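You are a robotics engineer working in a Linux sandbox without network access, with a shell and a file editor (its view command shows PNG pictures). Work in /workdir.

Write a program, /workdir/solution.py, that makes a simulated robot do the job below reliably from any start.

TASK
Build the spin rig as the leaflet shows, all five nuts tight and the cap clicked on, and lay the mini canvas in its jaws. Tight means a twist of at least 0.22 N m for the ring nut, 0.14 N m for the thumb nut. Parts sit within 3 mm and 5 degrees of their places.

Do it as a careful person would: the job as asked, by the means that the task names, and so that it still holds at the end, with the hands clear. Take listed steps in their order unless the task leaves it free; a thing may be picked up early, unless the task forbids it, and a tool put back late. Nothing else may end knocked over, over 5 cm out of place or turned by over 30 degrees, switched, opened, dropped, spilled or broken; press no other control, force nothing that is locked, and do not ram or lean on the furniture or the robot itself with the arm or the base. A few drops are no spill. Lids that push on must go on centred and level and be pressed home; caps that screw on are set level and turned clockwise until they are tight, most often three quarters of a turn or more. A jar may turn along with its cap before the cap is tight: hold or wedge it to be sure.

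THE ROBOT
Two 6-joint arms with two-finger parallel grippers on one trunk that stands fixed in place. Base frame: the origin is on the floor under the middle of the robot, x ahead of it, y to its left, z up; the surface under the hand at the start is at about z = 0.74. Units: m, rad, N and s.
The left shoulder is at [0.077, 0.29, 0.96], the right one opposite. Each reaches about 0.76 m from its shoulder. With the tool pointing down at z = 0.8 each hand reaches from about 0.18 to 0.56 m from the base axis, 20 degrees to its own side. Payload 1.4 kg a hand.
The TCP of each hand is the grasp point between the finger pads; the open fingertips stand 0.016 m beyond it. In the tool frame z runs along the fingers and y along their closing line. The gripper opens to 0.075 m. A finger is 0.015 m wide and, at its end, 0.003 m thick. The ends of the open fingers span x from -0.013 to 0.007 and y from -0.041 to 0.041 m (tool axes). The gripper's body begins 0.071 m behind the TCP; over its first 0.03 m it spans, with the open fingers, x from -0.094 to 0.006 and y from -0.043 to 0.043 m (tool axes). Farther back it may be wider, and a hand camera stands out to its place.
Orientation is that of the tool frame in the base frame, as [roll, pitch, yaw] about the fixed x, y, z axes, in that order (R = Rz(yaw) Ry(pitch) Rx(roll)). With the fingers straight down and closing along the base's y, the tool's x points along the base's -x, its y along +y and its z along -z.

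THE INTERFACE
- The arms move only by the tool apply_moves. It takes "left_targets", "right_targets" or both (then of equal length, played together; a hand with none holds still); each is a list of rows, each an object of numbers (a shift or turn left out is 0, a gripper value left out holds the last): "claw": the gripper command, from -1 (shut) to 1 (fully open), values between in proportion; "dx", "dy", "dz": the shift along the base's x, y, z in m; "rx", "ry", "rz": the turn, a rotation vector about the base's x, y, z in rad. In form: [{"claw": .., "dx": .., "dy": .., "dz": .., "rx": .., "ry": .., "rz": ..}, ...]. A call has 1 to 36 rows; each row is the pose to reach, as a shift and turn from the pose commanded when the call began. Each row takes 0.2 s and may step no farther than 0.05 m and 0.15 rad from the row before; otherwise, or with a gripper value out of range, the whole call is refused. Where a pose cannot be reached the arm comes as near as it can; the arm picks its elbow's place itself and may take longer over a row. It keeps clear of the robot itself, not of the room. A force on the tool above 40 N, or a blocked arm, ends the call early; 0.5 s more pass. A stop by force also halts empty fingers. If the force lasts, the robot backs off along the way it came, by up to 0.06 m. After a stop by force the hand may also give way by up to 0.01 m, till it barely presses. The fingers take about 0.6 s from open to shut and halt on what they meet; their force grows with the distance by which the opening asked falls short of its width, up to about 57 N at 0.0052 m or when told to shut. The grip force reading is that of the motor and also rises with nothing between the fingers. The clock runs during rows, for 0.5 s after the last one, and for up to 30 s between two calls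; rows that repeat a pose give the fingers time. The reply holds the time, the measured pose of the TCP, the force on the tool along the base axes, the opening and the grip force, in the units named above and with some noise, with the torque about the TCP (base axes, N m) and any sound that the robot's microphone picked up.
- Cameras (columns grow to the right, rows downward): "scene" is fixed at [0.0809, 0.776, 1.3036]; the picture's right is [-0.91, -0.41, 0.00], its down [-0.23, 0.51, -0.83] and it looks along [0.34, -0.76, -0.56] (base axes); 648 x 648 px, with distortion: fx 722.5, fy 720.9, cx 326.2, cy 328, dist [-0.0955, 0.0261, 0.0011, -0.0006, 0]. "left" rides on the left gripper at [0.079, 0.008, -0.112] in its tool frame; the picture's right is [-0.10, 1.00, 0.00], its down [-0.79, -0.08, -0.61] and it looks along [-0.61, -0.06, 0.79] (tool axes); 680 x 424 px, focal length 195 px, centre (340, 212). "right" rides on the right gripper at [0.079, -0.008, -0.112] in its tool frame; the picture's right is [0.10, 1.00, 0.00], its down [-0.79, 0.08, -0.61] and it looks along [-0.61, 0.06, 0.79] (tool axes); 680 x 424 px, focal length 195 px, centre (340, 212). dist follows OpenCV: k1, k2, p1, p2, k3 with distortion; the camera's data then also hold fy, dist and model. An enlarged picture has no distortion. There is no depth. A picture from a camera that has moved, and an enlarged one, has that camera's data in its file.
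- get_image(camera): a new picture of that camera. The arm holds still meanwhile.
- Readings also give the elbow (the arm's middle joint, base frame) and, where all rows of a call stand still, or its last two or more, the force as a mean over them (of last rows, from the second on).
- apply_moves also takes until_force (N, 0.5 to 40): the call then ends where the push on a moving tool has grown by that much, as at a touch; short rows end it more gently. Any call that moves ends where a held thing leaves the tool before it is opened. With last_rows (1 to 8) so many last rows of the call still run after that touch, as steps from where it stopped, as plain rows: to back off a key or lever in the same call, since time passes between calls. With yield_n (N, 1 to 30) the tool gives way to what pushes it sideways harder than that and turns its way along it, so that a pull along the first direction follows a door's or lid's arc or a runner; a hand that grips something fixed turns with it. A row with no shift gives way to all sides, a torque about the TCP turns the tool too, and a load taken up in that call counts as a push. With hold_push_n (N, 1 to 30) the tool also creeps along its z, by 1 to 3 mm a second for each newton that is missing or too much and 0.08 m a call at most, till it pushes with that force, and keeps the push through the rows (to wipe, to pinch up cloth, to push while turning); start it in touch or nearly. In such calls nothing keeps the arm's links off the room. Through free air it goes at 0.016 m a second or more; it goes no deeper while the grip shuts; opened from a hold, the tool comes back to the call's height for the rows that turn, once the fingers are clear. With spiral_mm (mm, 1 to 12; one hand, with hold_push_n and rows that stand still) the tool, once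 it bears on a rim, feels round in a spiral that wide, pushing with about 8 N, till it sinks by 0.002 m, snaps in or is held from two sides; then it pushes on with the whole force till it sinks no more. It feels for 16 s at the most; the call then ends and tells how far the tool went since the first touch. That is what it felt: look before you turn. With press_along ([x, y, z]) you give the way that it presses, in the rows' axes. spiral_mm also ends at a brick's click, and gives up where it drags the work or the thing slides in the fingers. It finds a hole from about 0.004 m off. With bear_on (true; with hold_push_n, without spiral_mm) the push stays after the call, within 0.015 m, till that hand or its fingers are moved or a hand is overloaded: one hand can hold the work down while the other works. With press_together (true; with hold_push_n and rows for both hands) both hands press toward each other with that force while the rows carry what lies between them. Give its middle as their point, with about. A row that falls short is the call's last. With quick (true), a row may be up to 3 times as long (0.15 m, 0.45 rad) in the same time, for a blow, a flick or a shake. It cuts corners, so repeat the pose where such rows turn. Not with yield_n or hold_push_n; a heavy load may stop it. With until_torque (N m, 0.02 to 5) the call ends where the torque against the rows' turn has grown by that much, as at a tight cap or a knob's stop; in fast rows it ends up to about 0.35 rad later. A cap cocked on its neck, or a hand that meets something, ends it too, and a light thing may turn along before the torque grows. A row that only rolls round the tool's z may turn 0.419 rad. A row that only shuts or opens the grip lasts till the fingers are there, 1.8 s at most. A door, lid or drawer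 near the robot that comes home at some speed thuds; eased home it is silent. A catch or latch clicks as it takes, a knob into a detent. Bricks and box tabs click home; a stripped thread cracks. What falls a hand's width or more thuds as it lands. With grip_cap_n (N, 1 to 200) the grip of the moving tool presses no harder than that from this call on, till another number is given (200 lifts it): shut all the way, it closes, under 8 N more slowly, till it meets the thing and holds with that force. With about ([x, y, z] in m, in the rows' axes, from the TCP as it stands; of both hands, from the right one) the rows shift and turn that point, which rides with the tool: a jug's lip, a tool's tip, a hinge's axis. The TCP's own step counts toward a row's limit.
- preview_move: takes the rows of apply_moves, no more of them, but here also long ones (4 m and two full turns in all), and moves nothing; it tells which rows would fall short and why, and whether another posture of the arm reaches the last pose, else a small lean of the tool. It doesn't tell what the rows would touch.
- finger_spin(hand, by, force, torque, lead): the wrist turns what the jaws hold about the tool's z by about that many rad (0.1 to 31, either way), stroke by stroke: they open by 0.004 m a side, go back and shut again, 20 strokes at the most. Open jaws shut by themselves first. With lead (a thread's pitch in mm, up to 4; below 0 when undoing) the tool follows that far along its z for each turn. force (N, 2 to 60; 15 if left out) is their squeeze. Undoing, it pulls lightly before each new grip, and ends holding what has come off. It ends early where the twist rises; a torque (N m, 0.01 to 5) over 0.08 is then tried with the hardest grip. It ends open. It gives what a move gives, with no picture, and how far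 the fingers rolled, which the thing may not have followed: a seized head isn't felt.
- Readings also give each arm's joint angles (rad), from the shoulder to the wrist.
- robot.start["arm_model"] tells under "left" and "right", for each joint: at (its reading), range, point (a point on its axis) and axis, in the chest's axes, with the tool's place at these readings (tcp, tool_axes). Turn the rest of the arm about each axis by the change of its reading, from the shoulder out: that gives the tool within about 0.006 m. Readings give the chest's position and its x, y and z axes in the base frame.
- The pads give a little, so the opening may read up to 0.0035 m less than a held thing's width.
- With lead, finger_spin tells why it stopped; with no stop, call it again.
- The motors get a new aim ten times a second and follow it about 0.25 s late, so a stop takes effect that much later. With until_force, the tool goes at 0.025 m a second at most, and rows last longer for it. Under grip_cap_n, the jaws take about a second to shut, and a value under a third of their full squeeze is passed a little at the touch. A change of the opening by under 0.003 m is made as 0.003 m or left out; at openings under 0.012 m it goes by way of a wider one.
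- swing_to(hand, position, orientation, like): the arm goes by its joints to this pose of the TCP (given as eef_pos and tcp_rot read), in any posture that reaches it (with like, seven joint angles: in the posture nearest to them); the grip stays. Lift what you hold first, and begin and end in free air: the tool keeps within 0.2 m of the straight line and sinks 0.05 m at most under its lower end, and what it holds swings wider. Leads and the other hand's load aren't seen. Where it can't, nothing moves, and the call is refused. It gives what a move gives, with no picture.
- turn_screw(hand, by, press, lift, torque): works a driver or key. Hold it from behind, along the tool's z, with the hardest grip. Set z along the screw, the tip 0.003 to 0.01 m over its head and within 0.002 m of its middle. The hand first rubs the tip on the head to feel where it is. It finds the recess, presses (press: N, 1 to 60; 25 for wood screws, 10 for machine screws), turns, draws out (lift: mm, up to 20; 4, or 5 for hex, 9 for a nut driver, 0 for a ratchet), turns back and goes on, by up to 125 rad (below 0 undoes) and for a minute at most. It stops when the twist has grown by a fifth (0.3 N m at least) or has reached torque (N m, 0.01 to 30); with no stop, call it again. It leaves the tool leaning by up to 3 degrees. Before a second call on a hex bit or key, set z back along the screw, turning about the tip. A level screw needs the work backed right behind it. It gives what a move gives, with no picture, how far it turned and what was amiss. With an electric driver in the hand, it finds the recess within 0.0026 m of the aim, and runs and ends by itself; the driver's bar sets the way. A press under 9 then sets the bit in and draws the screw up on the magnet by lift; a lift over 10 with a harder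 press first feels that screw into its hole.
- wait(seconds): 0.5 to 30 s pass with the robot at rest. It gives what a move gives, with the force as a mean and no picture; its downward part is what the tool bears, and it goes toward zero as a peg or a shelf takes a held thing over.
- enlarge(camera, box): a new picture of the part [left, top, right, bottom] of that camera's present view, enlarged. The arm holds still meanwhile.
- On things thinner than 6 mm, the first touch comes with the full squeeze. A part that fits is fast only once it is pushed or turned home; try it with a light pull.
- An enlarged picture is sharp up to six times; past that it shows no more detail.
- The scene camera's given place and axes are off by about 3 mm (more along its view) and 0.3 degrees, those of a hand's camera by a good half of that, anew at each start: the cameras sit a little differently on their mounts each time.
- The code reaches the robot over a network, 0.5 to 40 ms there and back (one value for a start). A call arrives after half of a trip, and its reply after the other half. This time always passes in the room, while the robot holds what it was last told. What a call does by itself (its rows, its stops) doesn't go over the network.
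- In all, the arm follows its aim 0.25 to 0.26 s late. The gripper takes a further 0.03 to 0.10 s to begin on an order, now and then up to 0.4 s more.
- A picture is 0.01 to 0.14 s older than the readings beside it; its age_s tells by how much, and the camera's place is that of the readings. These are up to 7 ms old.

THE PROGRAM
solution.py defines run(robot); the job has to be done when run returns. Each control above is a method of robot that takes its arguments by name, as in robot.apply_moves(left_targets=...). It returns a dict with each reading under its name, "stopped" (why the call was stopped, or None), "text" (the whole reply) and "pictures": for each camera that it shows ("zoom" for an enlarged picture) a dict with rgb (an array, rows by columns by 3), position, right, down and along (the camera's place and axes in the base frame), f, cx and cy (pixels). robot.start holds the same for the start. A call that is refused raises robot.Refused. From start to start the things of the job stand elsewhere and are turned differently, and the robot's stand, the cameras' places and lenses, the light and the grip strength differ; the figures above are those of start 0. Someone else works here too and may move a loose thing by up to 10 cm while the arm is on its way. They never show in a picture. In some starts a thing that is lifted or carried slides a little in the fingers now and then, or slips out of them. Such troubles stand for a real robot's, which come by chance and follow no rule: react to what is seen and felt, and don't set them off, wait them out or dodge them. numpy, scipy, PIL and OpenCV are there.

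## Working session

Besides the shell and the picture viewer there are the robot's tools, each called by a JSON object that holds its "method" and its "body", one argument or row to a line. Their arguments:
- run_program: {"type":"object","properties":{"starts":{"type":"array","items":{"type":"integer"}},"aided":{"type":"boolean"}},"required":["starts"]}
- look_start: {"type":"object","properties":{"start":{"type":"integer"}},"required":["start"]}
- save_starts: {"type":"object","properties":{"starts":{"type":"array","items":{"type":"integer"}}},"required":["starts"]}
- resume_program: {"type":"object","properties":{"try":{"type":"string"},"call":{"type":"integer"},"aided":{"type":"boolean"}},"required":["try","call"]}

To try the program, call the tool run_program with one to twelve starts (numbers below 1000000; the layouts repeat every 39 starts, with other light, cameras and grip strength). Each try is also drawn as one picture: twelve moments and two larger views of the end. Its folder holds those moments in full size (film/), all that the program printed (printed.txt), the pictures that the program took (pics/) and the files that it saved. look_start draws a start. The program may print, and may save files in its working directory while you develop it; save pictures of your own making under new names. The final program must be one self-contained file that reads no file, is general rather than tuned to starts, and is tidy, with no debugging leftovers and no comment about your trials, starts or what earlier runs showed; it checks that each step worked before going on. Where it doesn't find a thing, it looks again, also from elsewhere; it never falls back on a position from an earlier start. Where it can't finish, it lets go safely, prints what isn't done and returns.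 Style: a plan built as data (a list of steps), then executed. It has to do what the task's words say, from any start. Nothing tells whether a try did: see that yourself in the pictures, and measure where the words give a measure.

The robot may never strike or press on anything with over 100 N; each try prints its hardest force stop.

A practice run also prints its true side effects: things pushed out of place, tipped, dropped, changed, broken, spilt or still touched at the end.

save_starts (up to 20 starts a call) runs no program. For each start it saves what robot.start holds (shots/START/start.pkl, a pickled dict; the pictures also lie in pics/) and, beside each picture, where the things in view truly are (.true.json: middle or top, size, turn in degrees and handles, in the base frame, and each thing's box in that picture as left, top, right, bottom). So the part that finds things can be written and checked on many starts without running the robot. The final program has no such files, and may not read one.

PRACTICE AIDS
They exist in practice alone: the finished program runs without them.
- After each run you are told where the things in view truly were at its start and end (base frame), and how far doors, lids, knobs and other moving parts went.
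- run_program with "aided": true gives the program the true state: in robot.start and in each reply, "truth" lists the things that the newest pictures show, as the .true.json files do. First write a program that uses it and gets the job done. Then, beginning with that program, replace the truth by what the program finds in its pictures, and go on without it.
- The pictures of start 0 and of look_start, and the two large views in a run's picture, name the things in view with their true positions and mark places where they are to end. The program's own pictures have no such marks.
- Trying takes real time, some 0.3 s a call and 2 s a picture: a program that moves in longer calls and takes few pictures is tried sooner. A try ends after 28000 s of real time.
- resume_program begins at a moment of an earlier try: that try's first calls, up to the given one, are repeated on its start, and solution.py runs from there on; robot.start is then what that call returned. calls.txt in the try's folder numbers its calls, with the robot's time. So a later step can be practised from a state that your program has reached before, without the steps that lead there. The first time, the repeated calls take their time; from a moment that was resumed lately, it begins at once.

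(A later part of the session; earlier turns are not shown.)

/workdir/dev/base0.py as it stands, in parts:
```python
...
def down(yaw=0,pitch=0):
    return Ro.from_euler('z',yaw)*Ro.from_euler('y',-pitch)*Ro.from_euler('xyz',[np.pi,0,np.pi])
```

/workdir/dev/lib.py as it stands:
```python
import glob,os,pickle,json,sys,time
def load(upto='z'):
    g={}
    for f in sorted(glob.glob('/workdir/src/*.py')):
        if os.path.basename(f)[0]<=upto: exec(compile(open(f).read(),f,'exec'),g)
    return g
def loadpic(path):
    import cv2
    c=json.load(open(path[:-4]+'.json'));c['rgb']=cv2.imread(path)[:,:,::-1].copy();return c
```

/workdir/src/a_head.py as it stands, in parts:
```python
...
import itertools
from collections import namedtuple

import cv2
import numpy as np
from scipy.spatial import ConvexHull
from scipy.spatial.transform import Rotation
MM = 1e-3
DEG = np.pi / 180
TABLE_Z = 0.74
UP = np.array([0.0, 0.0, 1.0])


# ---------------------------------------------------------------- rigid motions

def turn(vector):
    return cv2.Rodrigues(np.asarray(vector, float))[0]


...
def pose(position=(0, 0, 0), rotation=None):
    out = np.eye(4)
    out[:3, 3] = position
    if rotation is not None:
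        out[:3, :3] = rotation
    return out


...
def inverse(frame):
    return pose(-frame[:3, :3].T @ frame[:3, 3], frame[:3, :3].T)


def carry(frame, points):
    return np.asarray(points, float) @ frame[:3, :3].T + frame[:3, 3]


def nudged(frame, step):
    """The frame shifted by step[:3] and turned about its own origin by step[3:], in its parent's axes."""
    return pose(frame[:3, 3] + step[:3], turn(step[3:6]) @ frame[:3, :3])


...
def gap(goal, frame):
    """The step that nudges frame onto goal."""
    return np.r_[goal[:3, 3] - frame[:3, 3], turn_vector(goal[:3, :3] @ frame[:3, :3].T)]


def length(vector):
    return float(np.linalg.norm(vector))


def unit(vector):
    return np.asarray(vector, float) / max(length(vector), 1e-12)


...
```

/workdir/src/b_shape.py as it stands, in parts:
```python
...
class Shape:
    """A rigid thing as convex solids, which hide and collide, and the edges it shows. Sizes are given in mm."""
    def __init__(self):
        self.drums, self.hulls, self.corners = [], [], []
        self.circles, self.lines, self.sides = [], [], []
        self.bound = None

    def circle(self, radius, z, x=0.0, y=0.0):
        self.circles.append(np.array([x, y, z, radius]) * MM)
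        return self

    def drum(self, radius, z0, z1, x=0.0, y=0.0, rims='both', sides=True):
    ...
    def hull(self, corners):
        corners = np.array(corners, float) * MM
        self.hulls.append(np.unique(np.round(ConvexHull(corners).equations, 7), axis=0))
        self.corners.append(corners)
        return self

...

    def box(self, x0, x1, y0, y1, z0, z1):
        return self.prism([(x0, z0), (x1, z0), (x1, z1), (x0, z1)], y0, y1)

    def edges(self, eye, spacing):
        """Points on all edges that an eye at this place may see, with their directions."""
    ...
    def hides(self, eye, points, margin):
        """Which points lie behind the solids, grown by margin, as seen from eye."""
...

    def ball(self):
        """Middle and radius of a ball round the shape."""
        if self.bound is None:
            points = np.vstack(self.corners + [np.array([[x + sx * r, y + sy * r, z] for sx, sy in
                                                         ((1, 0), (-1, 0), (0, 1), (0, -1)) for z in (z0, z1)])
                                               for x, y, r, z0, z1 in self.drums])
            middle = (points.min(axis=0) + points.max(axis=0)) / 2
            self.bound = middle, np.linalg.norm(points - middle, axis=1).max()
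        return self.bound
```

```bash
cd /workdir
cp src/c_view.py dev/c_view_old.py
python - <<'EOF'
import re
s=open('/workdir/src/b_shape.py').read()
s=s.replace("""        self.bound = None

    def circle""","""
    def circle""")
i=s.index("    def ball(self):")
s=s[:i]+'''    @lru_cache(None)
    def skin(self, spacing):
        """Points all over the solids, about this far apart."""
        points = []
        for x, y, radius, z0, z1 in self.drums:
            heights = np.linspace(z0, z1, int((z1 - z0) / spacing) + 2)
            rings = [(radius, z) for z in heights] + [(r, z) for r in np.arange(0, radius, spacing) for z in (z0, z1)]
            for r, z in rings:
                a = np.linspace(0, 2 * np.pi, max(int(2 * np.pi * r / spacing), 8), endpoint=False)
                points.append(np.c_[x + r * np.cos(a), y + r * np.sin(a), np.full(len(a), z)])
        for corners in self.corners:
            points.insert(0, corners)
            for triangle in corners[ConvexHull(corners).simplices]:
                n = int(np.ptp(triangle, axis=0).max() / spacing) + 1
                points.append(np.array([(i, j, n - i - j) for i in range(n + 1) for j in range(n + 1 - i)]) @ triangle / n)
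        points = np.vstack(points)
        _, first = np.unique(np.round(points / (0.6 * spacing)), axis=0, return_index=True)
        return np.vstack(self.corners + [points[first]])

    @cached_property
    def ball(self):
        """Middle and radius of a ball round the shape."""
        points = np.vstack(self.corners + [[(x + r * np.cos(a), y + r * np.sin(a), z) for a in np.arange(8) * np.pi / 4
                                            for z in (z0, z1)] for x, y, r, z0, z1 in self.drums])
        middle = (points.min(axis=0) + points.max(axis=0)) / 2
        return middle, np.linalg.norm(points - middle, axis=1).max()
'''
s=s.replace('''    def box(self, x0, x1, y0, y1, z0, z1):''','''    def block(self, x0, x1, y0, y1, z0, z1):
        """A box whose edges are not looked for."""
        return self.hull(list(itertools.product((x0, x1), (y0, y1), (z0, z1))))

    def box(self, x0, x1, y0, y1, z0, z1):''')
open('/workdir/src/b_shape.py','w').write(s)
s=open('/workdir/src/a_head.py').read()
s=s.replace("from collections import namedtuple\n","from collections import namedtuple\nfrom functools import cached_property, lru_cache\n")
s=s.replace("from scipy.spatial import ConvexHull","from scipy.linalg import block_diag\nfrom scipy.spatial import ConvexHull")
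s=s.replace('''UP = np.array([0.0, 0.0, 1.0])
''','''UP = np.array([0.0, 0.0, 1.0])


class Trouble(Exception):
    """Something did not work; the step may be tried again."""
''')
open('/workdir/src/a_head.py','w').write(s)
EOF
cat > src/c_view.py <<'EOF'
# ---------------------------------------------------------------- pictures and edge fitting

class View:
    """A picture with its pinhole camera."""

    def __init__(self, rgb, focal, centre):
        self.rgb, self.focal, self.centre = np.ascontiguousarray(rgb[:, :, :3]), float(focal), np.array(centre, float)
        self.height, self.width = self.rgb.shape[:2]
        self.tone = cv2.GaussianBlur(np.sqrt(self.rgb.astype(np.float32) + 12) * 16, (0, 0), 0.7)

    @classmethod
    def of(cls, picture):
        return cls(picture['rgb'], picture['f'], (picture['cx'] - 0.5, picture['cy'] - 0.5))

    @cached_property
    def halved(self):
        even = self.rgb[:self.height // 2 * 2, :self.width // 2 * 2]
        return View(cv2.resize(even, None, fx=0.5, fy=0.5, interpolation=cv2.INTER_AREA), self.focal / 2,
                    (self.centre - 0.5) / 2)

    def level(self, halvings):
        return self.halved.level(halvings - 1) if halvings > 0 else self

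    def project(self, points):
        return points[..., :2] / np.maximum(points[..., 2:], 1e-3) * self.focal + self.centre

    def rays(self, pixels):
        flat = (np.asarray(pixels, float) - self.centre) / self.focal
        return np.concatenate([flat, np.ones(flat.shape[:-1] + (1,))], axis=-1)

    def holds(self, pixels, border=2):
        return ((pixels[..., 0] > border) & (pixels[..., 0] < self.width - 1 - border)
                & (pixels[..., 1] > border) & (pixels[..., 1] < self.height - 1 - border))

    def steps_across(self, pixels, normals, reach):
        """How sharply the colour changes along each normal, at whole pixels from -reach to reach."""
        offsets = np.arange(-reach - 1, reach + 2)
        tangents = normals[:, ::-1] * (1, -1)
        line = pixels[:, None] + offsets[None, :, None] * normals[:, None]
        profile = sum(sample(self.tone, line + k * tangents[:, None]) for k in (-1.5, 0, 1.5)) / 3
        return np.linalg.norm(profile[:, 2:] - profile[:, :-2], axis=2) / 2


def sample(image, pixels):
    return cv2.remap(image, pixels.astype(np.float32), None, cv2.INTER_LINEAR, borderMode=cv2.BORDER_REPLICATE)


Term = namedtuple('Term', 'view shape frame blockers')
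Term.__doc__ = 'A shape at a pose before the camera of a view; blockers are (shape, pose, margin) of what may hide it.'
Fit = namedtuple('Fit', 'steps information pull support counts')
EDGE_FLOOR = 2.0


def may_cover(a, frame_a, b, frame_b):
    """Whether two shapes before a camera may cover one another."""
    def cone(shape, frame):
        middle = carry(frame, shape.ball[0])
        return unit(middle), np.arcsin(shape.ball[1] / length(middle)) if length(middle) > shape.ball[1] else np.pi
    (way_a, half_a), (way_b, half_b) = cone(a, frame_a), cone(b, frame_b)
    return way_a @ way_b > np.cos(min(half_a + half_b, np.pi)) - 1e-9


def unhidden(seen, blockers):
    """Which points before the camera no blocker hides."""
    keep = np.ones(len(seen), bool)
    for shape, frame, margin in blockers:
        back = inverse(frame)
        keep &= ~shape.hides(back[:3, 3], carry(back, seen), margin)
    return keep


def visible_edges(term, spacing=5.0):
    """The edge points of a term that are in sight: their places before the camera, pixels and normals."""
    view, shape, frame, blockers = term
    eye = inverse(frame)[:3, 3]
    points, ways = shape.edges(eye, spacing * max(frame[2, 3], 0.05) / view.focal)
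    seen, ways = carry(frame, points), ways @ frame[:3, :3].T
    pixels = view.project(seen)
    along = view.project(seen + ways * 0.1 * MM) - pixels
    size = np.linalg.norm(along, axis=1)
    keep = (seen[:, 2] > 0.03) & view.holds(pixels, 3) & (size * seen[:, 2] > 0.025 * MM * view.focal)
    keep[keep] = unhidden(seen[keep], [(shape, frame, -0.15 * MM)] + blockers)
    return seen[keep], pixels[keep], (along[keep] / size[keep, None])[:, ::-1] * (1, -1)


def edge_slopes(view, seen, normals, origin):
    """How far edge points move across their edges, in pixels, when their shape is nudged."""
    across = normals * view.focal / seen[:, 2:]
    by_shift = np.c_[across, -(across * seen[:, :2]).sum(axis=1) / seen[:, 2]]
    return np.c_[by_shift, np.cross(seen - origin, by_shift)]


def nearest_edges(view, pixels, normals, reach):
    """For each point the offset of the likeliest edge along its normal, and a weight for it."""
    steps = view.steps_across(pixels, normals, reach + 1)
    middle = steps[:, 1:-1]
    peak = (middle >= steps[:, :-2]) & (middle > steps[:, 2:]) & (middle > EDGE_FLOOR)
    offsets = np.arange(-reach, reach + 1)
    merit = peak * middle / (middle + 12) * np.exp(-0.5 * (offsets / (0.7 * reach)) ** 2)
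    best = merit.argmax(axis=1)
    rows = np.arange(len(best))
    before, at, after = steps[rows, best], steps[rows, best + 1], steps[rows, best + 2]
    fine = 0.5 * (before - after) / np.minimum(before - 2 * at + after, -1e-6)
    return offsets[best] + np.clip(fine, -0.5, 0.5), (merit[rows, best] > 0) * at / (at + 6)


def fit_edges(terms, cov, rounds, start=None):
    """Nudges the terms till they lie on the edges in their pictures.

    cov tells how far, and how much together, they are expected to be off. rounds lists how often the picture
    is halved and how many of its pixels far an edge is sought.
    """
    count = len(terms)
    steps = np.zeros((count, 6)) if start is None else np.array(start, float).reshape(count, 6)
    information, pull = np.zeros((count, 6, 6)), np.zeros((count, 6))
    support, counts = np.zeros(count), np.zeros(count, int)
    for halvings, reach in rounds:
        frames, found = [nudged(term.frame, step) for term, step in zip(terms, steps)], []
        for i, term in enumerate(terms):
            view = term.view.level(halvings)
            others = [(other.shape, frames[j], -0.15 * MM) for j, other in enumerate(terms) if j != i
                      and other.view is term.view and may_cover(term.shape, frames[i], other.shape, frames[j])]
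            seen, pixels, normals = visible_edges(Term(view, term.shape, frames[i], term.blockers + others),
                                                  3.0 if halvings else 4.0)
            counts[i], support[i], information[i], pull[i] = len(seen), 0, 0, 0
            if len(seen):
                offsets, weights = nearest_edges(view, pixels, normals, reach)
                support[i] = np.mean((weights > 0.3) * (np.abs(offsets) < 1.3))
                slopes = edge_slopes(view, seen, normals, frames[i][:3, 3])
                found.append((i, slopes, offsets + slopes @ steps[i], weights * min(1.0, np.sqrt(40 / len(seen)))))
        for scale in np.array([1.0, 0.6, 0.4, 0.3]) * max(reach, 3):
            for i, slopes, goal, weights in found:
                trusted = slopes.T * weights / (1 + ((goal - slopes @ steps[i]) / scale) ** 2) ** 2
                information[i], pull[i] = trusted @ slopes, trusted @ goal
            steps = np.linalg.solve(np.eye(6 * count) + cov @ block_diag(*information), cov @ pull.ravel()).reshape(-1, 6)
    return Fit(steps, information, pull, support, counts)


def search_edges(term, cov, rng, draws=700):
    """Draws nudges of one term as cov expects them and narrows down on the one that meets the most edges."""
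    best, spread = np.zeros(6), 1.3
    values, vectors = np.linalg.eigh(cov)
    root, place = vectors * np.sqrt(np.maximum(values, 0)), np.zeros(6)
    for _ in range(4):
        frame = nudged(term.frame, best)
        seen, pixels, normals = visible_edges(term._replace(frame=frame))
        if len(seen) < 8:
            break
        stride = len(seen) // 120 + 1
        seen, normals = seen[::stride], normals[::stride]
        wander = spread * np.sqrt(np.mean(np.sum((edge_slopes(term.view, seen, normals, frame[:3, 3]) @ root) ** 2, axis=1)))
        halvings = int(np.clip(np.log2(max(wander, 1) / 3), 0, np.log2(max(np.ptp(pixels, axis=0).max() / 24, 1))))
        view = term.view.level(min(halvings, 3))
        places = place + np.vstack([np.zeros(6), spread * rng.standard_normal((draws, 6))])
        moves = places @ root.T - best
        turned = np.einsum('kij,nj->kni', Rotation.from_rotvec(moves[:, 3:]).as_matrix(), seen - frame[:3, 3])
        spots = view.project(turned + frame[:3, 3] + moves[:, None, :3])
        contrast = np.linalg.norm(sample(view.tone, spots + normals) - sample(view.tone, spots - normals), axis=2)
        merit = np.mean(contrast / (contrast + 20), axis=1) - 0.002 * np.sum(places[:, values > 1e-9] ** 2, axis=1)
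        place = places[merit.argmax()]
        best, spread = root @ place, spread * 0.45
    return best
EOF
cat > src/d_robot.py <<'EOF'
# ---------------------------------------------------------------- the robot's build

SHOULDERS = {'left': np.array([0.06, 0.3, 0.96]), 'right': np.array([0.06, -0.3, 0.96])}
SHOULDER_OUT, UPPER_ARM, FOREARM, WRIST, ELBOW_BEND = 0.02, 0.264, 0.25224, 0.074, 0.24013
TOOL_POINT = np.array([0.044, 0.0, 0.1663])
JOINT_LOW = np.array([-2.4, -1.536, 0.42, -1.536, -1.536, -2.059])
JOINT_HIGH = np.array([2.4, 2.059, 3.054, 1.536, 1.536, 2.059])
JOINT_AXES = (2, 1, 1, 1, 0, 2)
LINK_LOADS = ((1, 12.0, UPPER_ARM / 2), (2, 10.0, FOREARM / 2), (3, 6.0, 0.04), (5, 10.0, 0.06))
FULL_OPENING = 0.075
FINGER_END = 0.016


def link_frames(side, joints):
    """The frames of the six links and of the tool, for one posture or many."""
    joints = np.asarray(joints, float)
    angles = joints + (0, 0, -ELBOW_BEND, ELBOW_BEND, 0, 0)
    places = (SHOULDERS[side], (SHOULDER_OUT, 0, 0), (0, 0, UPPER_ARM), (0, 0, FOREARM), (0, 0, WRIST), (0, 0, 0))
    frame, frames = np.eye(4), []
    for i, (axis, place) in enumerate(zip(JOINT_AXES, places)):
        step = np.tile(pose(place), joints.shape[:-1] + (1, 1))
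        a, b = (axis + 1) % 3, (axis + 2) % 3
        step[..., a, a] = step[..., b, b] = np.cos(angles[..., i])
        step[..., b, a] = np.sin(angles[..., i])
        step[..., a, b] = -step[..., b, a]
        frame = frame @ step
        frames.append(frame)
    return np.stack(frames + [frame @ pose(TOOL_POINT)], axis=-3)


def tool_frame(side, joints):
    return link_frames(side, joints)[..., 6, :, :]


def solve_joints(side, tool):
    """The joint angles for one tool pose or many; the elbow's is out of range where the arm is too short."""
    wrist = tool[..., :3, 3] - tool[..., :3, :3] @ TOOL_POINT - SHOULDERS[side]
    swing = np.arctan2(wrist[..., 1], wrist[..., 0])
    cos, sin = np.cos(swing)[..., None], np.sin(swing)[..., None]
    outward, sideways = cos * tool[..., 0, :3] + sin * tool[..., 1, :3], cos * tool[..., 1, :3] - sin * tool[..., 0, :3]
    pitch = np.arctan2(outward[..., 2], tool[..., 2, 2]) % (2 * np.pi)
    out = np.hypot(wrist[..., 0], wrist[..., 1]) - SHOULDER_OUT - WRIST * np.sin(pitch)
    up = wrist[..., 2] - WRIST * np.cos(pitch)
    bend = np.arccos(np.clip((out ** 2 + up ** 2 - UPPER_ARM ** 2 - FOREARM ** 2) / (2 * UPPER_ARM * FOREARM), -1, 1))
    shoulder = np.arctan2(out, up) - np.arctan2(FOREARM * np.sin(bend), UPPER_ARM + FOREARM * np.cos(bend))
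    return np.stack([swing, shoulder, bend + ELBOW_BEND, pitch - shoulder - bend - ELBOW_BEND,
                     -np.arcsin(np.clip(sideways[..., 2], -1, 1)), np.arctan2(sideways[..., 0], sideways[..., 1])], axis=-1)


def gravity_torques(frames):
    """Roughly what each joint bears, in N m."""
    torques = np.zeros(frames.shape[:-3] + (6,))
    for link, weight, along in LINK_LOADS:
        middle = frames[..., link, :3, 3] + along * frames[..., link, :3, 2]
        for joint in range(1, link + 1):
            moment = np.cross(middle - frames[..., joint, :3, 3], -weight * UP)
            torques[..., joint] += np.sum(moment * frames[..., joint, :3, JOINT_AXES[joint]], axis=-1)
    return torques


def hand_pose(position, heading, tilt=0.0):
    """The tool with its camera looking toward heading, and its fingers leaning that way by tilt from straight down."""
    return pose(position, turn((0, 0, heading)) @ turn((0, np.pi - tilt, 0)))


def finger_shape(sign):
    """One finger in tool axes, its pad at y = 0."""
    levels = ((16, -5, 5.5, 3), (-11, -25, 6.5, 8.5), (-55, -60, 7.5, 27))
    shape = Shape()
    for pair in zip(levels, levels[1:]):
        shape.hull([(x, sign * y, z) for z, x0, x1, thick in pair for x in (x0, x1) for y in (0, thick)])
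    for a, b in (((-4.8, 0, 16), (-34.8, 0, -24)), ((5.5, 0, 15.6), (-4.8, 0, 16)),
                 ((5.5, 2.8, 15.9), (5.5, 7.9, -10.8)), ((5.5, 7.9, -10.8), (5.5, 13.3, -21.5))):
        shape.line(np.multiply(a, (1, sign, 1)), np.multiply(b, (1, sign, 1)))
    return shape


FINGERS = {sign: finger_shape(sign) for sign in (-1, 1)}
FINGER_ROOTS = {sign: Shape().block(-95, 8, 0, sign * 28, -71, -55) for sign in (-1, 1)}
PALM = Shape().block(-92, 2, -50, 50, -95, -58).drum(31, -200, -95, -44).block(-100, -70, -16, 16, -132, -95)
CAMERA_STALK = Shape().block(-15, 70, -14, 14, -133, -113).block(68, 106, -22, 22, -142, -103)
ARM_LINKS = {1: Shape().block(-38, 38, -42, 42, 20, 300),
             2: Shape().hull([(x, y, z) for z, x0 in ((-40, -95), (285, -38)) for x in (x0, 38) for y in (-42, 42)]),
             3: Shape().block(-82, 36, -36, 36, -35, 108)}
PLATFORM = Shape().block(-75, 167, -437, 437, 788, 855).drum(45, 855, 1500)
EOF
cat > src/e_belief.py <<'EOF'
# ---------------------------------------------------------------- what is known of where things are

def moved_about(slopes, origin, point):
    """Slopes of a rigid motion about origin, restated about point."""
    return np.vstack([slopes[:3] + np.cross(slopes[3:].T, point - origin).T, slopes[3:]])


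class Belief:
    """The joint uncertainty of all that is estimated: the errors of both arms and the poses of all bodies."""

    def __init__(self):
        self.cov = np.zeros((0, 0))
        self.members = []

    def enrol(self, member, sigma):
        member.slot = np.arange(len(self.cov), len(self.cov) + len(sigma))
        self.cov = block_diag(self.cov, np.diag(np.square(sigma)))
        self.members.append(member)

    def fade(self, slot, keep, sigma):
        """Keeps this share of what is known of some numbers and adds fresh doubt."""
        self.cov[slot] *= keep
        self.cov[:, slot] *= keep
        self.cov[slot, slot] += np.square(sigma)

    def slopes(self, camera, body):
        """How the body's pose before the camera depends on all estimated numbers."""
        point, back = body.frame()[:3, 3], camera.frame()[:3, :3].T
        slopes = body.slopes(point) - camera.slopes(point)
        return np.vstack([back @ slopes[:3], back @ slopes[3:]])

    def absorb(self, slopes, cov, information, pull):
        """Takes in a measurement of quantities with these slopes and this expected scatter."""
        gain = np.linalg.solve((np.eye(len(cov)) + information @ cov).T, slopes @ self.cov).T
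        change = gain @ pull
        self.cov -= gain @ information @ slopes @ self.cov
        self.cov = (self.cov + self.cov.T) / 2
        for member in self.members:
            member.correct(change[member.slot])


class Body:
    """Something with an uncertain pose on its parent: another body, an arm, or None for the room."""

    def __init__(self, belief, shape, parent, local, sigma):
        self.belief, self.shape, self.parent, self.local = belief, shape, parent, local
        belief.enrol(self, sigma)

    def frame(self):
        return self.local if self.parent is None else self.parent.frame() @ self.local

    def put(self, parent, frame, sigma):
        """Starts afresh from this pose in the room, riding on parent."""
        self.parent, self.local = parent, frame if parent is None else inverse(parent.frame()) @ frame
        self.belief.fade(self.slot, 0, sigma)

    def doubt(self, sigma):
        self.belief.fade(self.slot, 1, sigma)

    def slopes(self, point):
        if self.parent is None:
            slopes, axes = np.zeros((6, len(self.belief.cov))), np.eye(3)
        else:
            slopes, axes = self.parent.slopes(point), self.parent.frame()[:3, :3]
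        slopes[:, self.slot] += moved_about(block_diag(axes, axes), self.frame()[:3, 3], point)
        return slopes

    def correct(self, change):
        self.local = nudged(self.local, change)


def doubts(sideways, height, tilt, yaw):
    """Standard deviations of a pose, given in mm and degrees."""
    return np.array([sideways * MM, sideways * MM, height * MM, tilt * DEG, tilt * DEG, yaw * DEG])
EOF
cat > src/f_arm.py <<'EOF'
# ---------------------------------------------------------------- one arm

OFFSET, SAG, PLAY, WOBBLE = (slice(6 * i, 6 * i + 6) for i in range(4))
FOOT_SHIFT, TOOL_SHIFT = slice(24, 27), slice(27, 30)
WOBBLE_SIGMA = np.array([1.5, 2.0, 2.0, 3.0, 3.0, 3.0]) * 1e-3
ARM_SIGMA = np.r_[0.015, 0.02, 0.025, 0.05, 0.05, 0.06, 0, 0.002, 0.004, 0.015, 0.015, 0, [0.0012] * 6,
                  WOBBLE_SIGMA, [2 * MM] * 3, [2 * MM] * 3]
HALF_PLAY = 0.002
FRICTION_LAG = np.array([[6, 19, 15, 12, 8.5, 11.5], [-6, -25, -15, -12, -8.5, -11.5]]) * 1e-3
STILL = 0.0012
ROW_SHIFT, ROW_TURN, MOST_ROWS = 0.047, 0.14, 36
ROW_KEYS = ('dx', 'dy', 'dz', 'rx', 'ry', 'rz')


class Arm:
    """Moves one arm, knows how its links stand against the readings, and makes up for friction and play."""

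    def __init__(self, robot, side, belief):
        self.robot, self.side, self.belief = robot, side, belief
        self.errors = np.zeros(len(ARM_SIGMA))
        self.errors[PLAY] = HALF_PLAY * np.array([1, 0.3, 0.3, 1, 1, 1])
        self.lag = FRICTION_LAG.copy()
        self.last_way = np.zeros(6)
        self.motors, self.command, self.held, self.claw = None, None, None, 1.0
        belief.enrol(self, ARM_SIGMA)
        self.read(robot.start)
        picture = robot.start['pictures'][side]
        axes = Rotation.from_matrix(np.column_stack([picture['right'], picture['down'], picture['along']]))
        mount = inverse(tool_frame(side, self.motors)) @ pose(picture['position'], axes.as_matrix())
        self.camera = Body(belief, None, self, mount, doubts(2, 2, 0.2, 0.2))
        self.fingers = {sign: Body(belief, FINGERS[sign], self, pose((0, sign * self.opening / 2, 0)), np.zeros(6))
                        for sign in FINGERS}
        self.lens = View.of(picture)

    def read(self, reply):
        rotation = Rotation.from_euler('xyz', reply[self.side + '_tcp_rot']).as_matrix()
        motors = solve_joints(self.side, pose(reply[self.side + '_eef_pos'], rotation))
        if self.motors is not None:
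            travel = motors - self.motors
            self.last_way = np.clip(self.last_way + travel * (np.abs(travel) > 0.0006) / HALF_PLAY, -1, 1)
            keep = np.exp(-np.abs(travel).max() / 0.8)
            self.errors[WOBBLE] *= keep
            self.belief.fade(self.slot[WOBBLE], keep, np.sqrt((1 - keep ** 2) * WOBBLE_SIGMA ** 2 + 0.0005 ** 2))
            for sign, finger in self.fingers.items():
                finger.local = pose((0, sign * reply[self.side + '_opening'] / 2, 0))
        self.motors, self.known = motors, None
        self.opening, self.force = reply[self.side + '_opening'], np.array(reply[self.side + '_ft_force'])
        self.torque = np.array(reply[self.side + '_torque'])

    def twist(self, joints):
        """How far the links stand from the motors' angles, play aside."""
        return self.errors[OFFSET] + self.errors[WOBBLE] + self.errors[SAG] * gravity_torques(link_frames(self.side, joints))

    def joints(self):
        if self.known is None:
            joints = self.motors + self.twist(self.motors) - self.errors[PLAY] * self.last_way
            self.known = joints, self.tool_at(joints)
        return self.known[0].copy()

    def frame(self):
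        self.joints()
        return self.known[1]

    def tool_at(self, joints):
        return pose(self.errors[FOOT_SHIFT]) @ tool_frame(self.side, joints) @ pose(self.errors[TOOL_SHIFT])

    def joints_for(self, tool):
        return solve_joints(self.side, pose(-self.errors[FOOT_SHIFT]) @ tool @ pose(-self.errors[TOOL_SHIFT]))

    def leeway(self, joints):
        """How far the nearest motor is from the end of its range."""
        motors = joints - self.errors[OFFSET]
        return np.minimum(motors - JOINT_LOW, JOINT_HIGH - motors).min(axis=-1)

    def slopes(self, point):
        frames = link_frames(self.side, self.joints())
        axes = np.array([frames[i, :3, axis] for i, axis in enumerate(JOINT_AXES)])
        by_joint = np.vstack([np.cross(axes, point - frames[:6, :3, 3]).T, axes.T])
        slopes = np.zeros((6, len(self.belief.cov)))
        slopes[:, self.slot] = np.hstack([by_joint, by_joint * gravity_torques(frames), -by_joint * self.last_way, by_joint,
                                          np.eye(6, 3), np.vstack([frames[6, :3, :3], np.zeros((3, 3))])])
        return slopes

    def correct(self, change):
        self.errors, self.known = self.errors + change, None

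    def call(self, name, **arguments):
        """Any control of the robot that leaves this arm's commanded pose unknown."""
        self.command = None
        reply = getattr(self.robot, name)(**arguments)
        self.read(reply)
        return reply

    def anchor(self):
        """Makes the pose in which the arm stands its commanded pose."""
        aim = tool_frame(self.side, np.clip(self.motors + self.lag.mean(axis=0), JOINT_LOW + 0.004, JOINT_HIGH - 0.004))
        self.call('swing_to', hand=self.side, position=aim[:3, 3].tolist(),
                  orientation=Rotation.from_matrix(aim[:3, :3]).as_euler('xyz').tolist())
        self.command = aim

    def send(self, aims, **options):
        """Commands these tool poses, one a row. Tells whether all rows ran."""
        aims = list(aims)
        while aims:
            steps = [gap(aim, self.command) for aim in aims[:MOST_ROWS]]
            steps = list(itertools.takewhile(lambda step: length(step[3:]) < 2.9, steps))
            rows = [dict(zip(ROW_KEYS, step.tolist()), claw=self.claw) for step in steps]
            reply = self.call('apply_moves', **{self.side + '_targets': rows}, **options)
            if reply['stopped'] or 'out of reach' in reply['text']:
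                return False
            self.command, aims = aims[len(rows) - 1], aims[len(rows):]
        return True

    def follow(self, path, rest=2, free=True, **options):
        """Takes the links through these joint angles, one a row. Tells whether all rows ran."""
        if self.command is None:
            self.anchor()
        at, way, aims = self.joints(), np.zeros(6), [solve_joints(self.side, self.command)]
        before, ways = self.motors, []
        for joints in path:
            moving = np.abs(joints - at) > STILL
            way = np.where(moving, np.sign(joints - at), way)
            at = np.where(moving | (way * (joints - at) > 0), joints, at)
            motors = at - self.twist(at) + self.errors[PLAY] * np.where(way == 0, self.last_way, way)
            aim = np.clip(motors + self.lag.mean(axis=0) + way * (self.lag[0] - self.lag[1]) / 2,
                          JOINT_LOW + 0.004, JOINT_HIGH - 0.004)
            aims += list(self.rows_between(aims[-1], aim))
            ways.append(way)
        done = self.send(tool_frame(self.side, np.array(aims[1:] + aims[-1:] * rest)), **options)
        if done and len(path) > 3:
            self.last_way = np.where(np.abs(path[-1] - path[-4]) > 0.02, way, self.last_way)
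            self.known = None
        if done and free and rest:
            sure = way * (self.motors - before) > 0.004
            for row, sign in enumerate((1, -1)):
                seen = np.clip(aims[-1] - self.motors, FRICTION_LAG[row] - 0.016, FRICTION_LAG[row] + 0.016)
                self.lag[row] += 0.25 * (sure & (way == sign)) * (seen - self.lag[row])
        return done

    def rows_between(self, start, end):
        """Joint angles from start to end in as few rows as the robot takes."""
        for count in itertools.count(1):
            joints = np.linspace(start, end, count + 1)
            tools = tool_frame(self.side, joints)
            steps = [gap(b, a) for a, b in zip(tools, tools[1:])]
            if all(length(step[:3]) < ROW_SHIFT and length(step[3:]) < ROW_TURN for step in steps):
                return joints[1:]

    def picture(self, box=None):
        reply = self.robot.get_image(camera=self.side) if box is None else self.robot.enlarge(camera=self.side, box=box)
        return View.of(next(iter(reply['pictures'].values())))
EOF
cat > solution.py <<'EOF'
import sys; sys.path.insert(0,'/workdir/dev')
from lib import *
globals().update(load('f'))
np.set_printoptions(suppress=True,linewidth=200,precision=1)
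SURVEY=[((.30,.12,.98),-.5,0),((.33,.16,.93),-1.7,0),((.36,-.03,.93),.8,0),((.30,.30,.98),0,0),((.45,.28,.97),0,0),((.57,.28,1.0),0,.35),((.42,.42,.97),-.9,.3)]
def run(robot):
    b=Belief();arms=[Arm(robot,h,b) for h in('left','right')];log=[];t0=time.time()
    def go(a,T):
        q=a.joints_for(T);assert a.leeway(q)>.03,q
        q0=a.joints();n=int(max(np.abs(q-q0).max()/.11,length(T[:3,3]-a.frame()[:3,3])/.035))+2
        s=np.linspace(0,1,n+1)[1:];s=.6*s+.4*(1-np.cos(np.pi*s))/2
        ok=a.follow(q0+np.outer(s,q-q0));print(a.side,ok,n,(a.joints()-q)*1000,gap(T,a.frame())[:3]*1000)
    m={'left':1,'right':-1}
    park=lambda a:go(a,hand_pose((.24,.46*m[a.side],.98),.5*m[a.side]))
    for a in arms: park(a)
    for a in arms:
        k=m[a.side]
        for (x,y,z),h,t in SURVEY:
            go(a,hand_pose((x,y*k,z),h*k,t))
            vs=[a.picture(bx) for bx in (None,[0,0,272,170],[204,0,476,170],[408,0,680,170])]
            log.append(dict(side=a.side,motors=a.motors,way=a.last_way,views=[(v.rgb,v.focal,v.centre) for v in vs]))
        v=a.picture([270,160,410,247]);log.append(dict(side=a.side,motors=a.motors,way=a.last_way,views=[(v.rgb,v.focal,v.centre)]))
        park(a);print(a.lag*1000)
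    pickle.dump(log,open('log.pkl','wb'));print(t0,time.time())
EOF
python - <<'EOF'
import sys; sys.path.insert(0,'/workdir/dev')
from lib import *
globals().update(load('f'))
st=pickle.load(open('/workdir/shots/3/start.pkl','rb'))
class R: start=st
b=Belief()
for h in('left','right'):
    a=Arm(R,h,b);print(a.motors,st[h+'_joint angles'],a.frame()[:3,3],st[h+'_eef_pos'],a.camera.local[:3,3])
EOF
```

```text
[ 0.06227423 -0.17637178  1.86784189  1.44545462 -0.01031576  0.06386978] [-0.063, -0.175, 0.0, 1.868, 1.447, 1.581, -0.065] [0.2407 0.3158 1.0095] [0.2407, 0.3158, 1.0095] [ 0.07906554  0.00775319 -0.11134127]
[-0.22072289  0.12981735  1.66747644  1.35998317  0.00800613 -0.20810649] [-0.22, 0.131, 0.0, 1.667, 1.36, 1.58, -0.208] [ 0.311  -0.367   0.9857] [0.311, -0.367, 0.9857] [ 0.07885067 -0.00758837 -0.11304228]
```

{"method": "run_program", "body": {
  "starts": [0,1,6]
}}

```text
start 0: the program crashed; ended at 26 s after 24 calls; force stops 0; side effects: none; picture: runs/012_start0/film.png
truly, at the start (base frame, m): round rig base middle [0.348, 0.043, 0.786], turned -86.0 degrees; bearing washer middle [0.2, -0.21, 0.754], turned 88.0 degrees; bearing washer middle [0.182, -0.314, 0.754], turned 91.0 degrees; ball cage middle [0.198, -0.262, 0.755], turned 88.0 degrees; splash sleeve middle [0.475, -0.167, 0.757], turned -113.0 degrees; bronze bush middle [0.322, -0.219, 0.759], turned -28.0 degrees; rig hub middle [0.364, -0.298, 0.76], turned -64.0 degrees; lower cross bar middle [0.298, 0.187, 0.753], turned -5.0 degrees; upper cross bar middle [0.357, 0.268, 0.753], turned 5.0 degrees; wide clamp washer middle [0.194, -0.368, 0.754], turned 88.0 degrees; canvas jaw middle [0.354, -0.099, 0.76], turned -158.0 degrees; canvas jaw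 middle [0.198, -0.091, 0.76], turned -177.0 degrees; canvas jaw middle [0.498, -0.043, 0.76], turned -104.0 degrees; canvas jaw middle [0.327, -0.42, 0.76], turned 8.0 degrees; mini canvas middle [0.57, 0.267, 0.795], turned -110.0 degrees; ring nut middle [0.478, -0.4, 0.746], turned 48.0 degrees
truly, at the end (base frame, m): round rig base middle [0.348, 0.043, 0.786], turned -86.0 degrees; bearing washer middle [0.2, -0.21, 0.754], turned 88.0 degrees; bearing washer middle [0.182, -0.314, 0.754], turned 91.0 degrees; ball cage middle [0.198, -0.262, 0.755], turned 88.0 degrees; splash sleeve middle [0.475, -0.167, 0.757], turned -113.0 degrees; bronze bush middle [0.322, -0.219, 0.759], turned -28.0 degrees; rig hub middle [0.364, -0.298, 0.76], turned -64.0 degrees; lower cross bar middle [0.298, 0.187, 0.753], turned -5.0 degrees; upper cross bar middle [0.357, 0.268, 0.753], turned 5.0 degrees; wide clamp washer middle [0.194, -0.368, 0.754], turned 88.0 degrees; canvas jaw middle [0.354, -0.099, 0.76], turned -158.0 degrees; canvas jaw middle [0.198, -0.091, 0.76], turned -177.0 degrees; canvas jaw middle [0.498, -0.043, 0.76], turned -104.0 degrees; canvas jaw middle [0.327, -0.42, 0.76], turned 8.0 degrees; mini canvas middle [0.57, 0.267, 0.795], turned -110.0 degrees; ring nut middle [0.478, -0.4, 0.746], turned 48.0 degrees
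left True 13 [  4.5 -14.3   7.3  -2.5  -4.4   6.9] [ 2.5 -0.7 -1.6]
right True 13 [-3.2 -7.1 -4.9  5.   7.  -3.6] [ 1.5  1.5 -2.9]
left True 14 [-2.2 -5.8 12.1 -0.5  7.7 -4.6] [3.5 0.1 0.9]
left True 13 [-4.2  3.2 -4.2  4.5  0.5 -0.6] [ 0.6  1.2 -0.1]
left True 25 [ 0.3 -4.7  3.2 -2.   1.1  0.7] [ 0.1 -0.1 -1.2]
left True 15 [-5.9 -4.  -1.  -2.9 -1.6 -5.5] [-0.9  1.4 -1. ]
Traceback (most recent call last):
  File "solution.py", line 19, in run
    go(a,hand_pose((x,y*k,z),h*k,t))
    ~~^^^^^^^^^^^^^^^^^^^^^^^^^^^^^^
  File "solution.py", line 9, in go
    q=a.joints_for(T);assert a.leeway(q)>.03,q
                             ^^^^^^^^^^^^^^^
AssertionError: [-0.   0.7  0.9  1.5 -0.  -0. ]

start 1: the program crashed; ended at 23 s after 24 calls; force stops 0; side effects: none; picture: runs/012_start1/film.png
truly, at the start (base frame, m): round rig base middle [0.328, 0.177, 0.786], turned 98.0 degrees; bearing washer middle [0.278, -0.048, 0.754], turned 111.0 degrees; bearing washer middle [0.316, -0.143, 0.754], turned 112.0 degrees; ball cage middle [0.297, -0.097, 0.755], turned 105.0 degrees; splash sleeve middle [0.538, -0.116, 0.757], turned -134.0 degrees; bronze bush middle [0.573, -0.175, 0.759], turned 167.0 degrees; rig hub middle [0.399, -0.119, 0.76], turned 37.0 degrees; lower cross bar middle [0.277, 0.338, 0.753], turned -152.0 degrees; upper cross bar middle [0.243, 0.446, 0.753], turned 15.0 degrees; wide clamp washer middle [0.327, -0.198, 0.754], turned 105.0 degrees; canvas jaw middle [0.533, 0.097, 0.76], turned 116.0 degrees; canvas jaw middle [0.343, 0.028, 0.76], turned 32.0 degrees; canvas jaw middle [0.526, 0.008, 0.76], turned -160.0 degrees; canvas jaw middle [0.433, 0.026, 0.76], turned 149.0 degrees; mini canvas middle [0.496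, 0.558, 0.795], turned -75.0 degrees; ring nut middle [0.483, 0.211, 0.746], turned -67.0 degrees
truly, at the end (base frame, m): round rig base middle [0.328, 0.177, 0.786], turned 98.0 degrees; bearing washer middle [0.278, -0.048, 0.754], turned 111.0 degrees; bearing washer middle [0.316, -0.143, 0.754], turned 112.0 degrees; ball cage middle [0.297, -0.097, 0.755], turned 105.0 degrees; splash sleeve middle [0.538, -0.116, 0.757], turned -134.0 degrees; bronze bush middle [0.573, -0.175, 0.759], turned 167.0 degrees; rig hub middle [0.399, -0.119, 0.76], turned 37.0 degrees; lower cross bar middle [0.277, 0.338, 0.753], turned -152.0 degrees; upper cross bar middle [0.243, 0.446, 0.753], turned 15.0 degrees; wide clamp washer middle [0.327, -0.198, 0.754], turned 105.0 degrees; canvas jaw middle [0.533, 0.097, 0.76], turned 116.0 degrees; canvas jaw middle [0.343, 0.028, 0.76], turned 32.0 degrees; canvas jaw middle [0.526, 0.008, 0.76], turned -160.0 degrees; canvas jaw middle [0.433, 0.026, 0.76], turned 149.0 degrees; mini canvas middle [0.496, 0.558, 0.795], turned -75.0 degrees; ring nut middle [0.483, 0.211, 0.746], turned -67.0 degrees
left True 6 [-0.8  2.4  4.6 -7.3 -3.2 -3.4] [-0.4 -0.6  1.8]
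right True 6 [ -1.4 -13.4   6.8  -3.5   1.3   1.2] [ 1.2 -0.3 -1.4]
left True 13 [-1.4  2.9 -0.3  1.2  7.4 -0.8] [1.1 1.3 0.7]
left True 13 [ 0.6 -4.1 -2.6  4.1  5.3  2.1] [ 0.4  0.5 -1.6]
left True 25 [ 4.6  1.5 -5.   3.1  3.9  3. ] [-1.2 -0.8 -0.8]
left True 15 [ -1.7 -12.5   5.2  -1.7  -5.7  -7.3] [ 1.1 -0.2 -1.6]
Traceback (most recent call last):
  File "solution.py", line 19, in run
    go(a,hand_pose((x,y*k,z),h*k,t))
    ~~^^^^^^^^^^^^^^^^^^^^^^^^^^^^^^
  File "solution.py", line 9, in go
    q=a.joints_for(T);assert a.leeway(q)>.03,q
                             ^^^^^^^^^^^^^^^
AssertionError: [-0.   0.7  0.9  1.5 -0.  -0. ]

start 6: the program crashed; ended at 26 s after 24 calls; force stops 0; side effects: none; picture: runs/012_start6/film.png
truly, at the start (base frame, m): round rig base middle [0.288, 0.151, 0.786], turned -165.0 degrees; bearing washer middle [0.236, -0.055, 0.753], turned 108.0 degrees; bearing washer middle [0.253, -0.164, 0.754], turned 99.0 degrees; ball cage middle [0.239, -0.109, 0.754], turned 101.0 degrees; splash sleeve middle [0.347, 0.014, 0.757], turned -102.0 degrees; bronze bush middle [0.407, 0.143, 0.759], turned -108.0 degrees; rig hub middle [0.35, -0.094, 0.76], turned 118.0 degrees; lower cross bar middle [0.246, 0.341, 0.753], turned 9.0 degrees; upper cross bar middle [0.281, 0.402, 0.753], turned -170.0 degrees; wide clamp washer middle [0.275, -0.217, 0.754], turned 101.0 degrees; canvas jaw middle [0.478, 0.255, 0.76], turned 138.0 degrees; canvas jaw middle [0.525, -0.063, 0.76], turned 9.0 degrees; canvas jaw middle [0.438, -0.012, 0.76], turned 69.0 degrees; canvas jaw middle [0.555, -0.189, 0.76], turned 20.0 degrees; mini canvas middle [0.479, 0.518, 0.795], turned -42.0 degrees; ring nut middle [0.438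, -0.085, 0.746], turned -54.0 degrees
truly, at the end (base frame, m): round rig base middle [0.288, 0.151, 0.786], turned -165.0 degrees; bearing washer middle [0.236, -0.055, 0.753], turned 108.0 degrees; bearing washer middle [0.253, -0.164, 0.754], turned 99.0 degrees; ball cage middle [0.239, -0.109, 0.754], turned 101.0 degrees; splash sleeve middle [0.347, 0.014, 0.757], turned -102.0 degrees; bronze bush middle [0.407, 0.143, 0.759], turned -108.0 degrees; rig hub middle [0.35, -0.094, 0.76], turned 118.0 degrees; lower cross bar middle [0.246, 0.341, 0.753], turned 9.0 degrees; upper cross bar middle [0.281, 0.402, 0.753], turned -170.0 degrees; wide clamp washer middle [0.275, -0.217, 0.754], turned 101.0 degrees; canvas jaw middle [0.478, 0.255, 0.76], turned 138.0 degrees; canvas jaw middle [0.525, -0.063, 0.76], turned 9.0 degrees; canvas jaw middle [0.438, -0.012, 0.76], turned 69.0 degrees; canvas jaw middle [0.555, -0.189, 0.76], turned 20.0 degrees; mini canvas middle [0.479, 0.518, 0.795], turned -42.0 degrees; ring nut middle [0.438, -0.085, 0.746], turned -54.0 degrees
left True 9 [-2.3  6.1  2.7 -2.3 -4.5 -3.9] [ 0. -0.  2.]
right True 16 [ -3.3 -10.8   6.1  -0.9  10.3  -3.8] [ 2.9  1.1 -1.2]
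left True 13 [-6.8 -1.8  0.2  3.1 18.2 -2.3] [ 3.7  3.7 -0.7]
left True 13 [-2.8 -2.5  0.3  2.4  4.4 -1.2] [ 1.3  1.  -0.5]
left True 25 [ 3.  -5.5  3.4 -3.4  2.1  2.4] [-0.8 -0.6 -1.6]
left True 15 [  3.3  -5.2  -1.3   5.5 -11.6   1.7] [ 1.1 -2.8 -1.7]
Traceback (most recent call last):
  File "solution.py", line 19, in run
    go(a,hand_pose((x,y*k,z),h*k,t))
    ~~^^^^^^^^^^^^^^^^^^^^^^^^^^^^^^
  File "solution.py", line 9, in go
    q=a.joints_for(T);assert a.leeway(q)>.03,q
                             ^^^^^^^^^^^^^^^
AssertionError: [-0.   0.7  0.9  1.5 -0.  -0. ]
```

```bash
cd /workdir; sed -i 's/((.45,.28,.97),0,0),((.57,.28,1.0),0,.35)/((.45,.28,.97),0,.1),((.58,.28,1.0),0,.42)/; s/;print(a.side,ok,n.*$//; s/print(t0,time.time())/print(int(t0)%10000,int(time.time())%10000)/' solution.py; python - <<'EOF'
exec(open('solution.py').read())
np.set_printoptions(precision=2)
for p,h,t in SURVEY: print(solve_joints('left',hand_pose(p,h,t)))
EOF
```

```text
[-0.63  0.27  1.51  1.36 -0.   -0.13]
[-0.61  0.21  1.8   1.14  0.    1.09]
[-0.73  0.72  1.05  1.38 -0.   -1.53]
[ 0.    0.04  1.78  1.32 -0.    0.  ]
[-0.05  0.56  1.14  1.35 -0.   -0.05]
[-0.04  1.01  0.24  1.47 -0.02 -0.04]
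[0.34 0.38 1.39 1.27 0.28 1.23]
```

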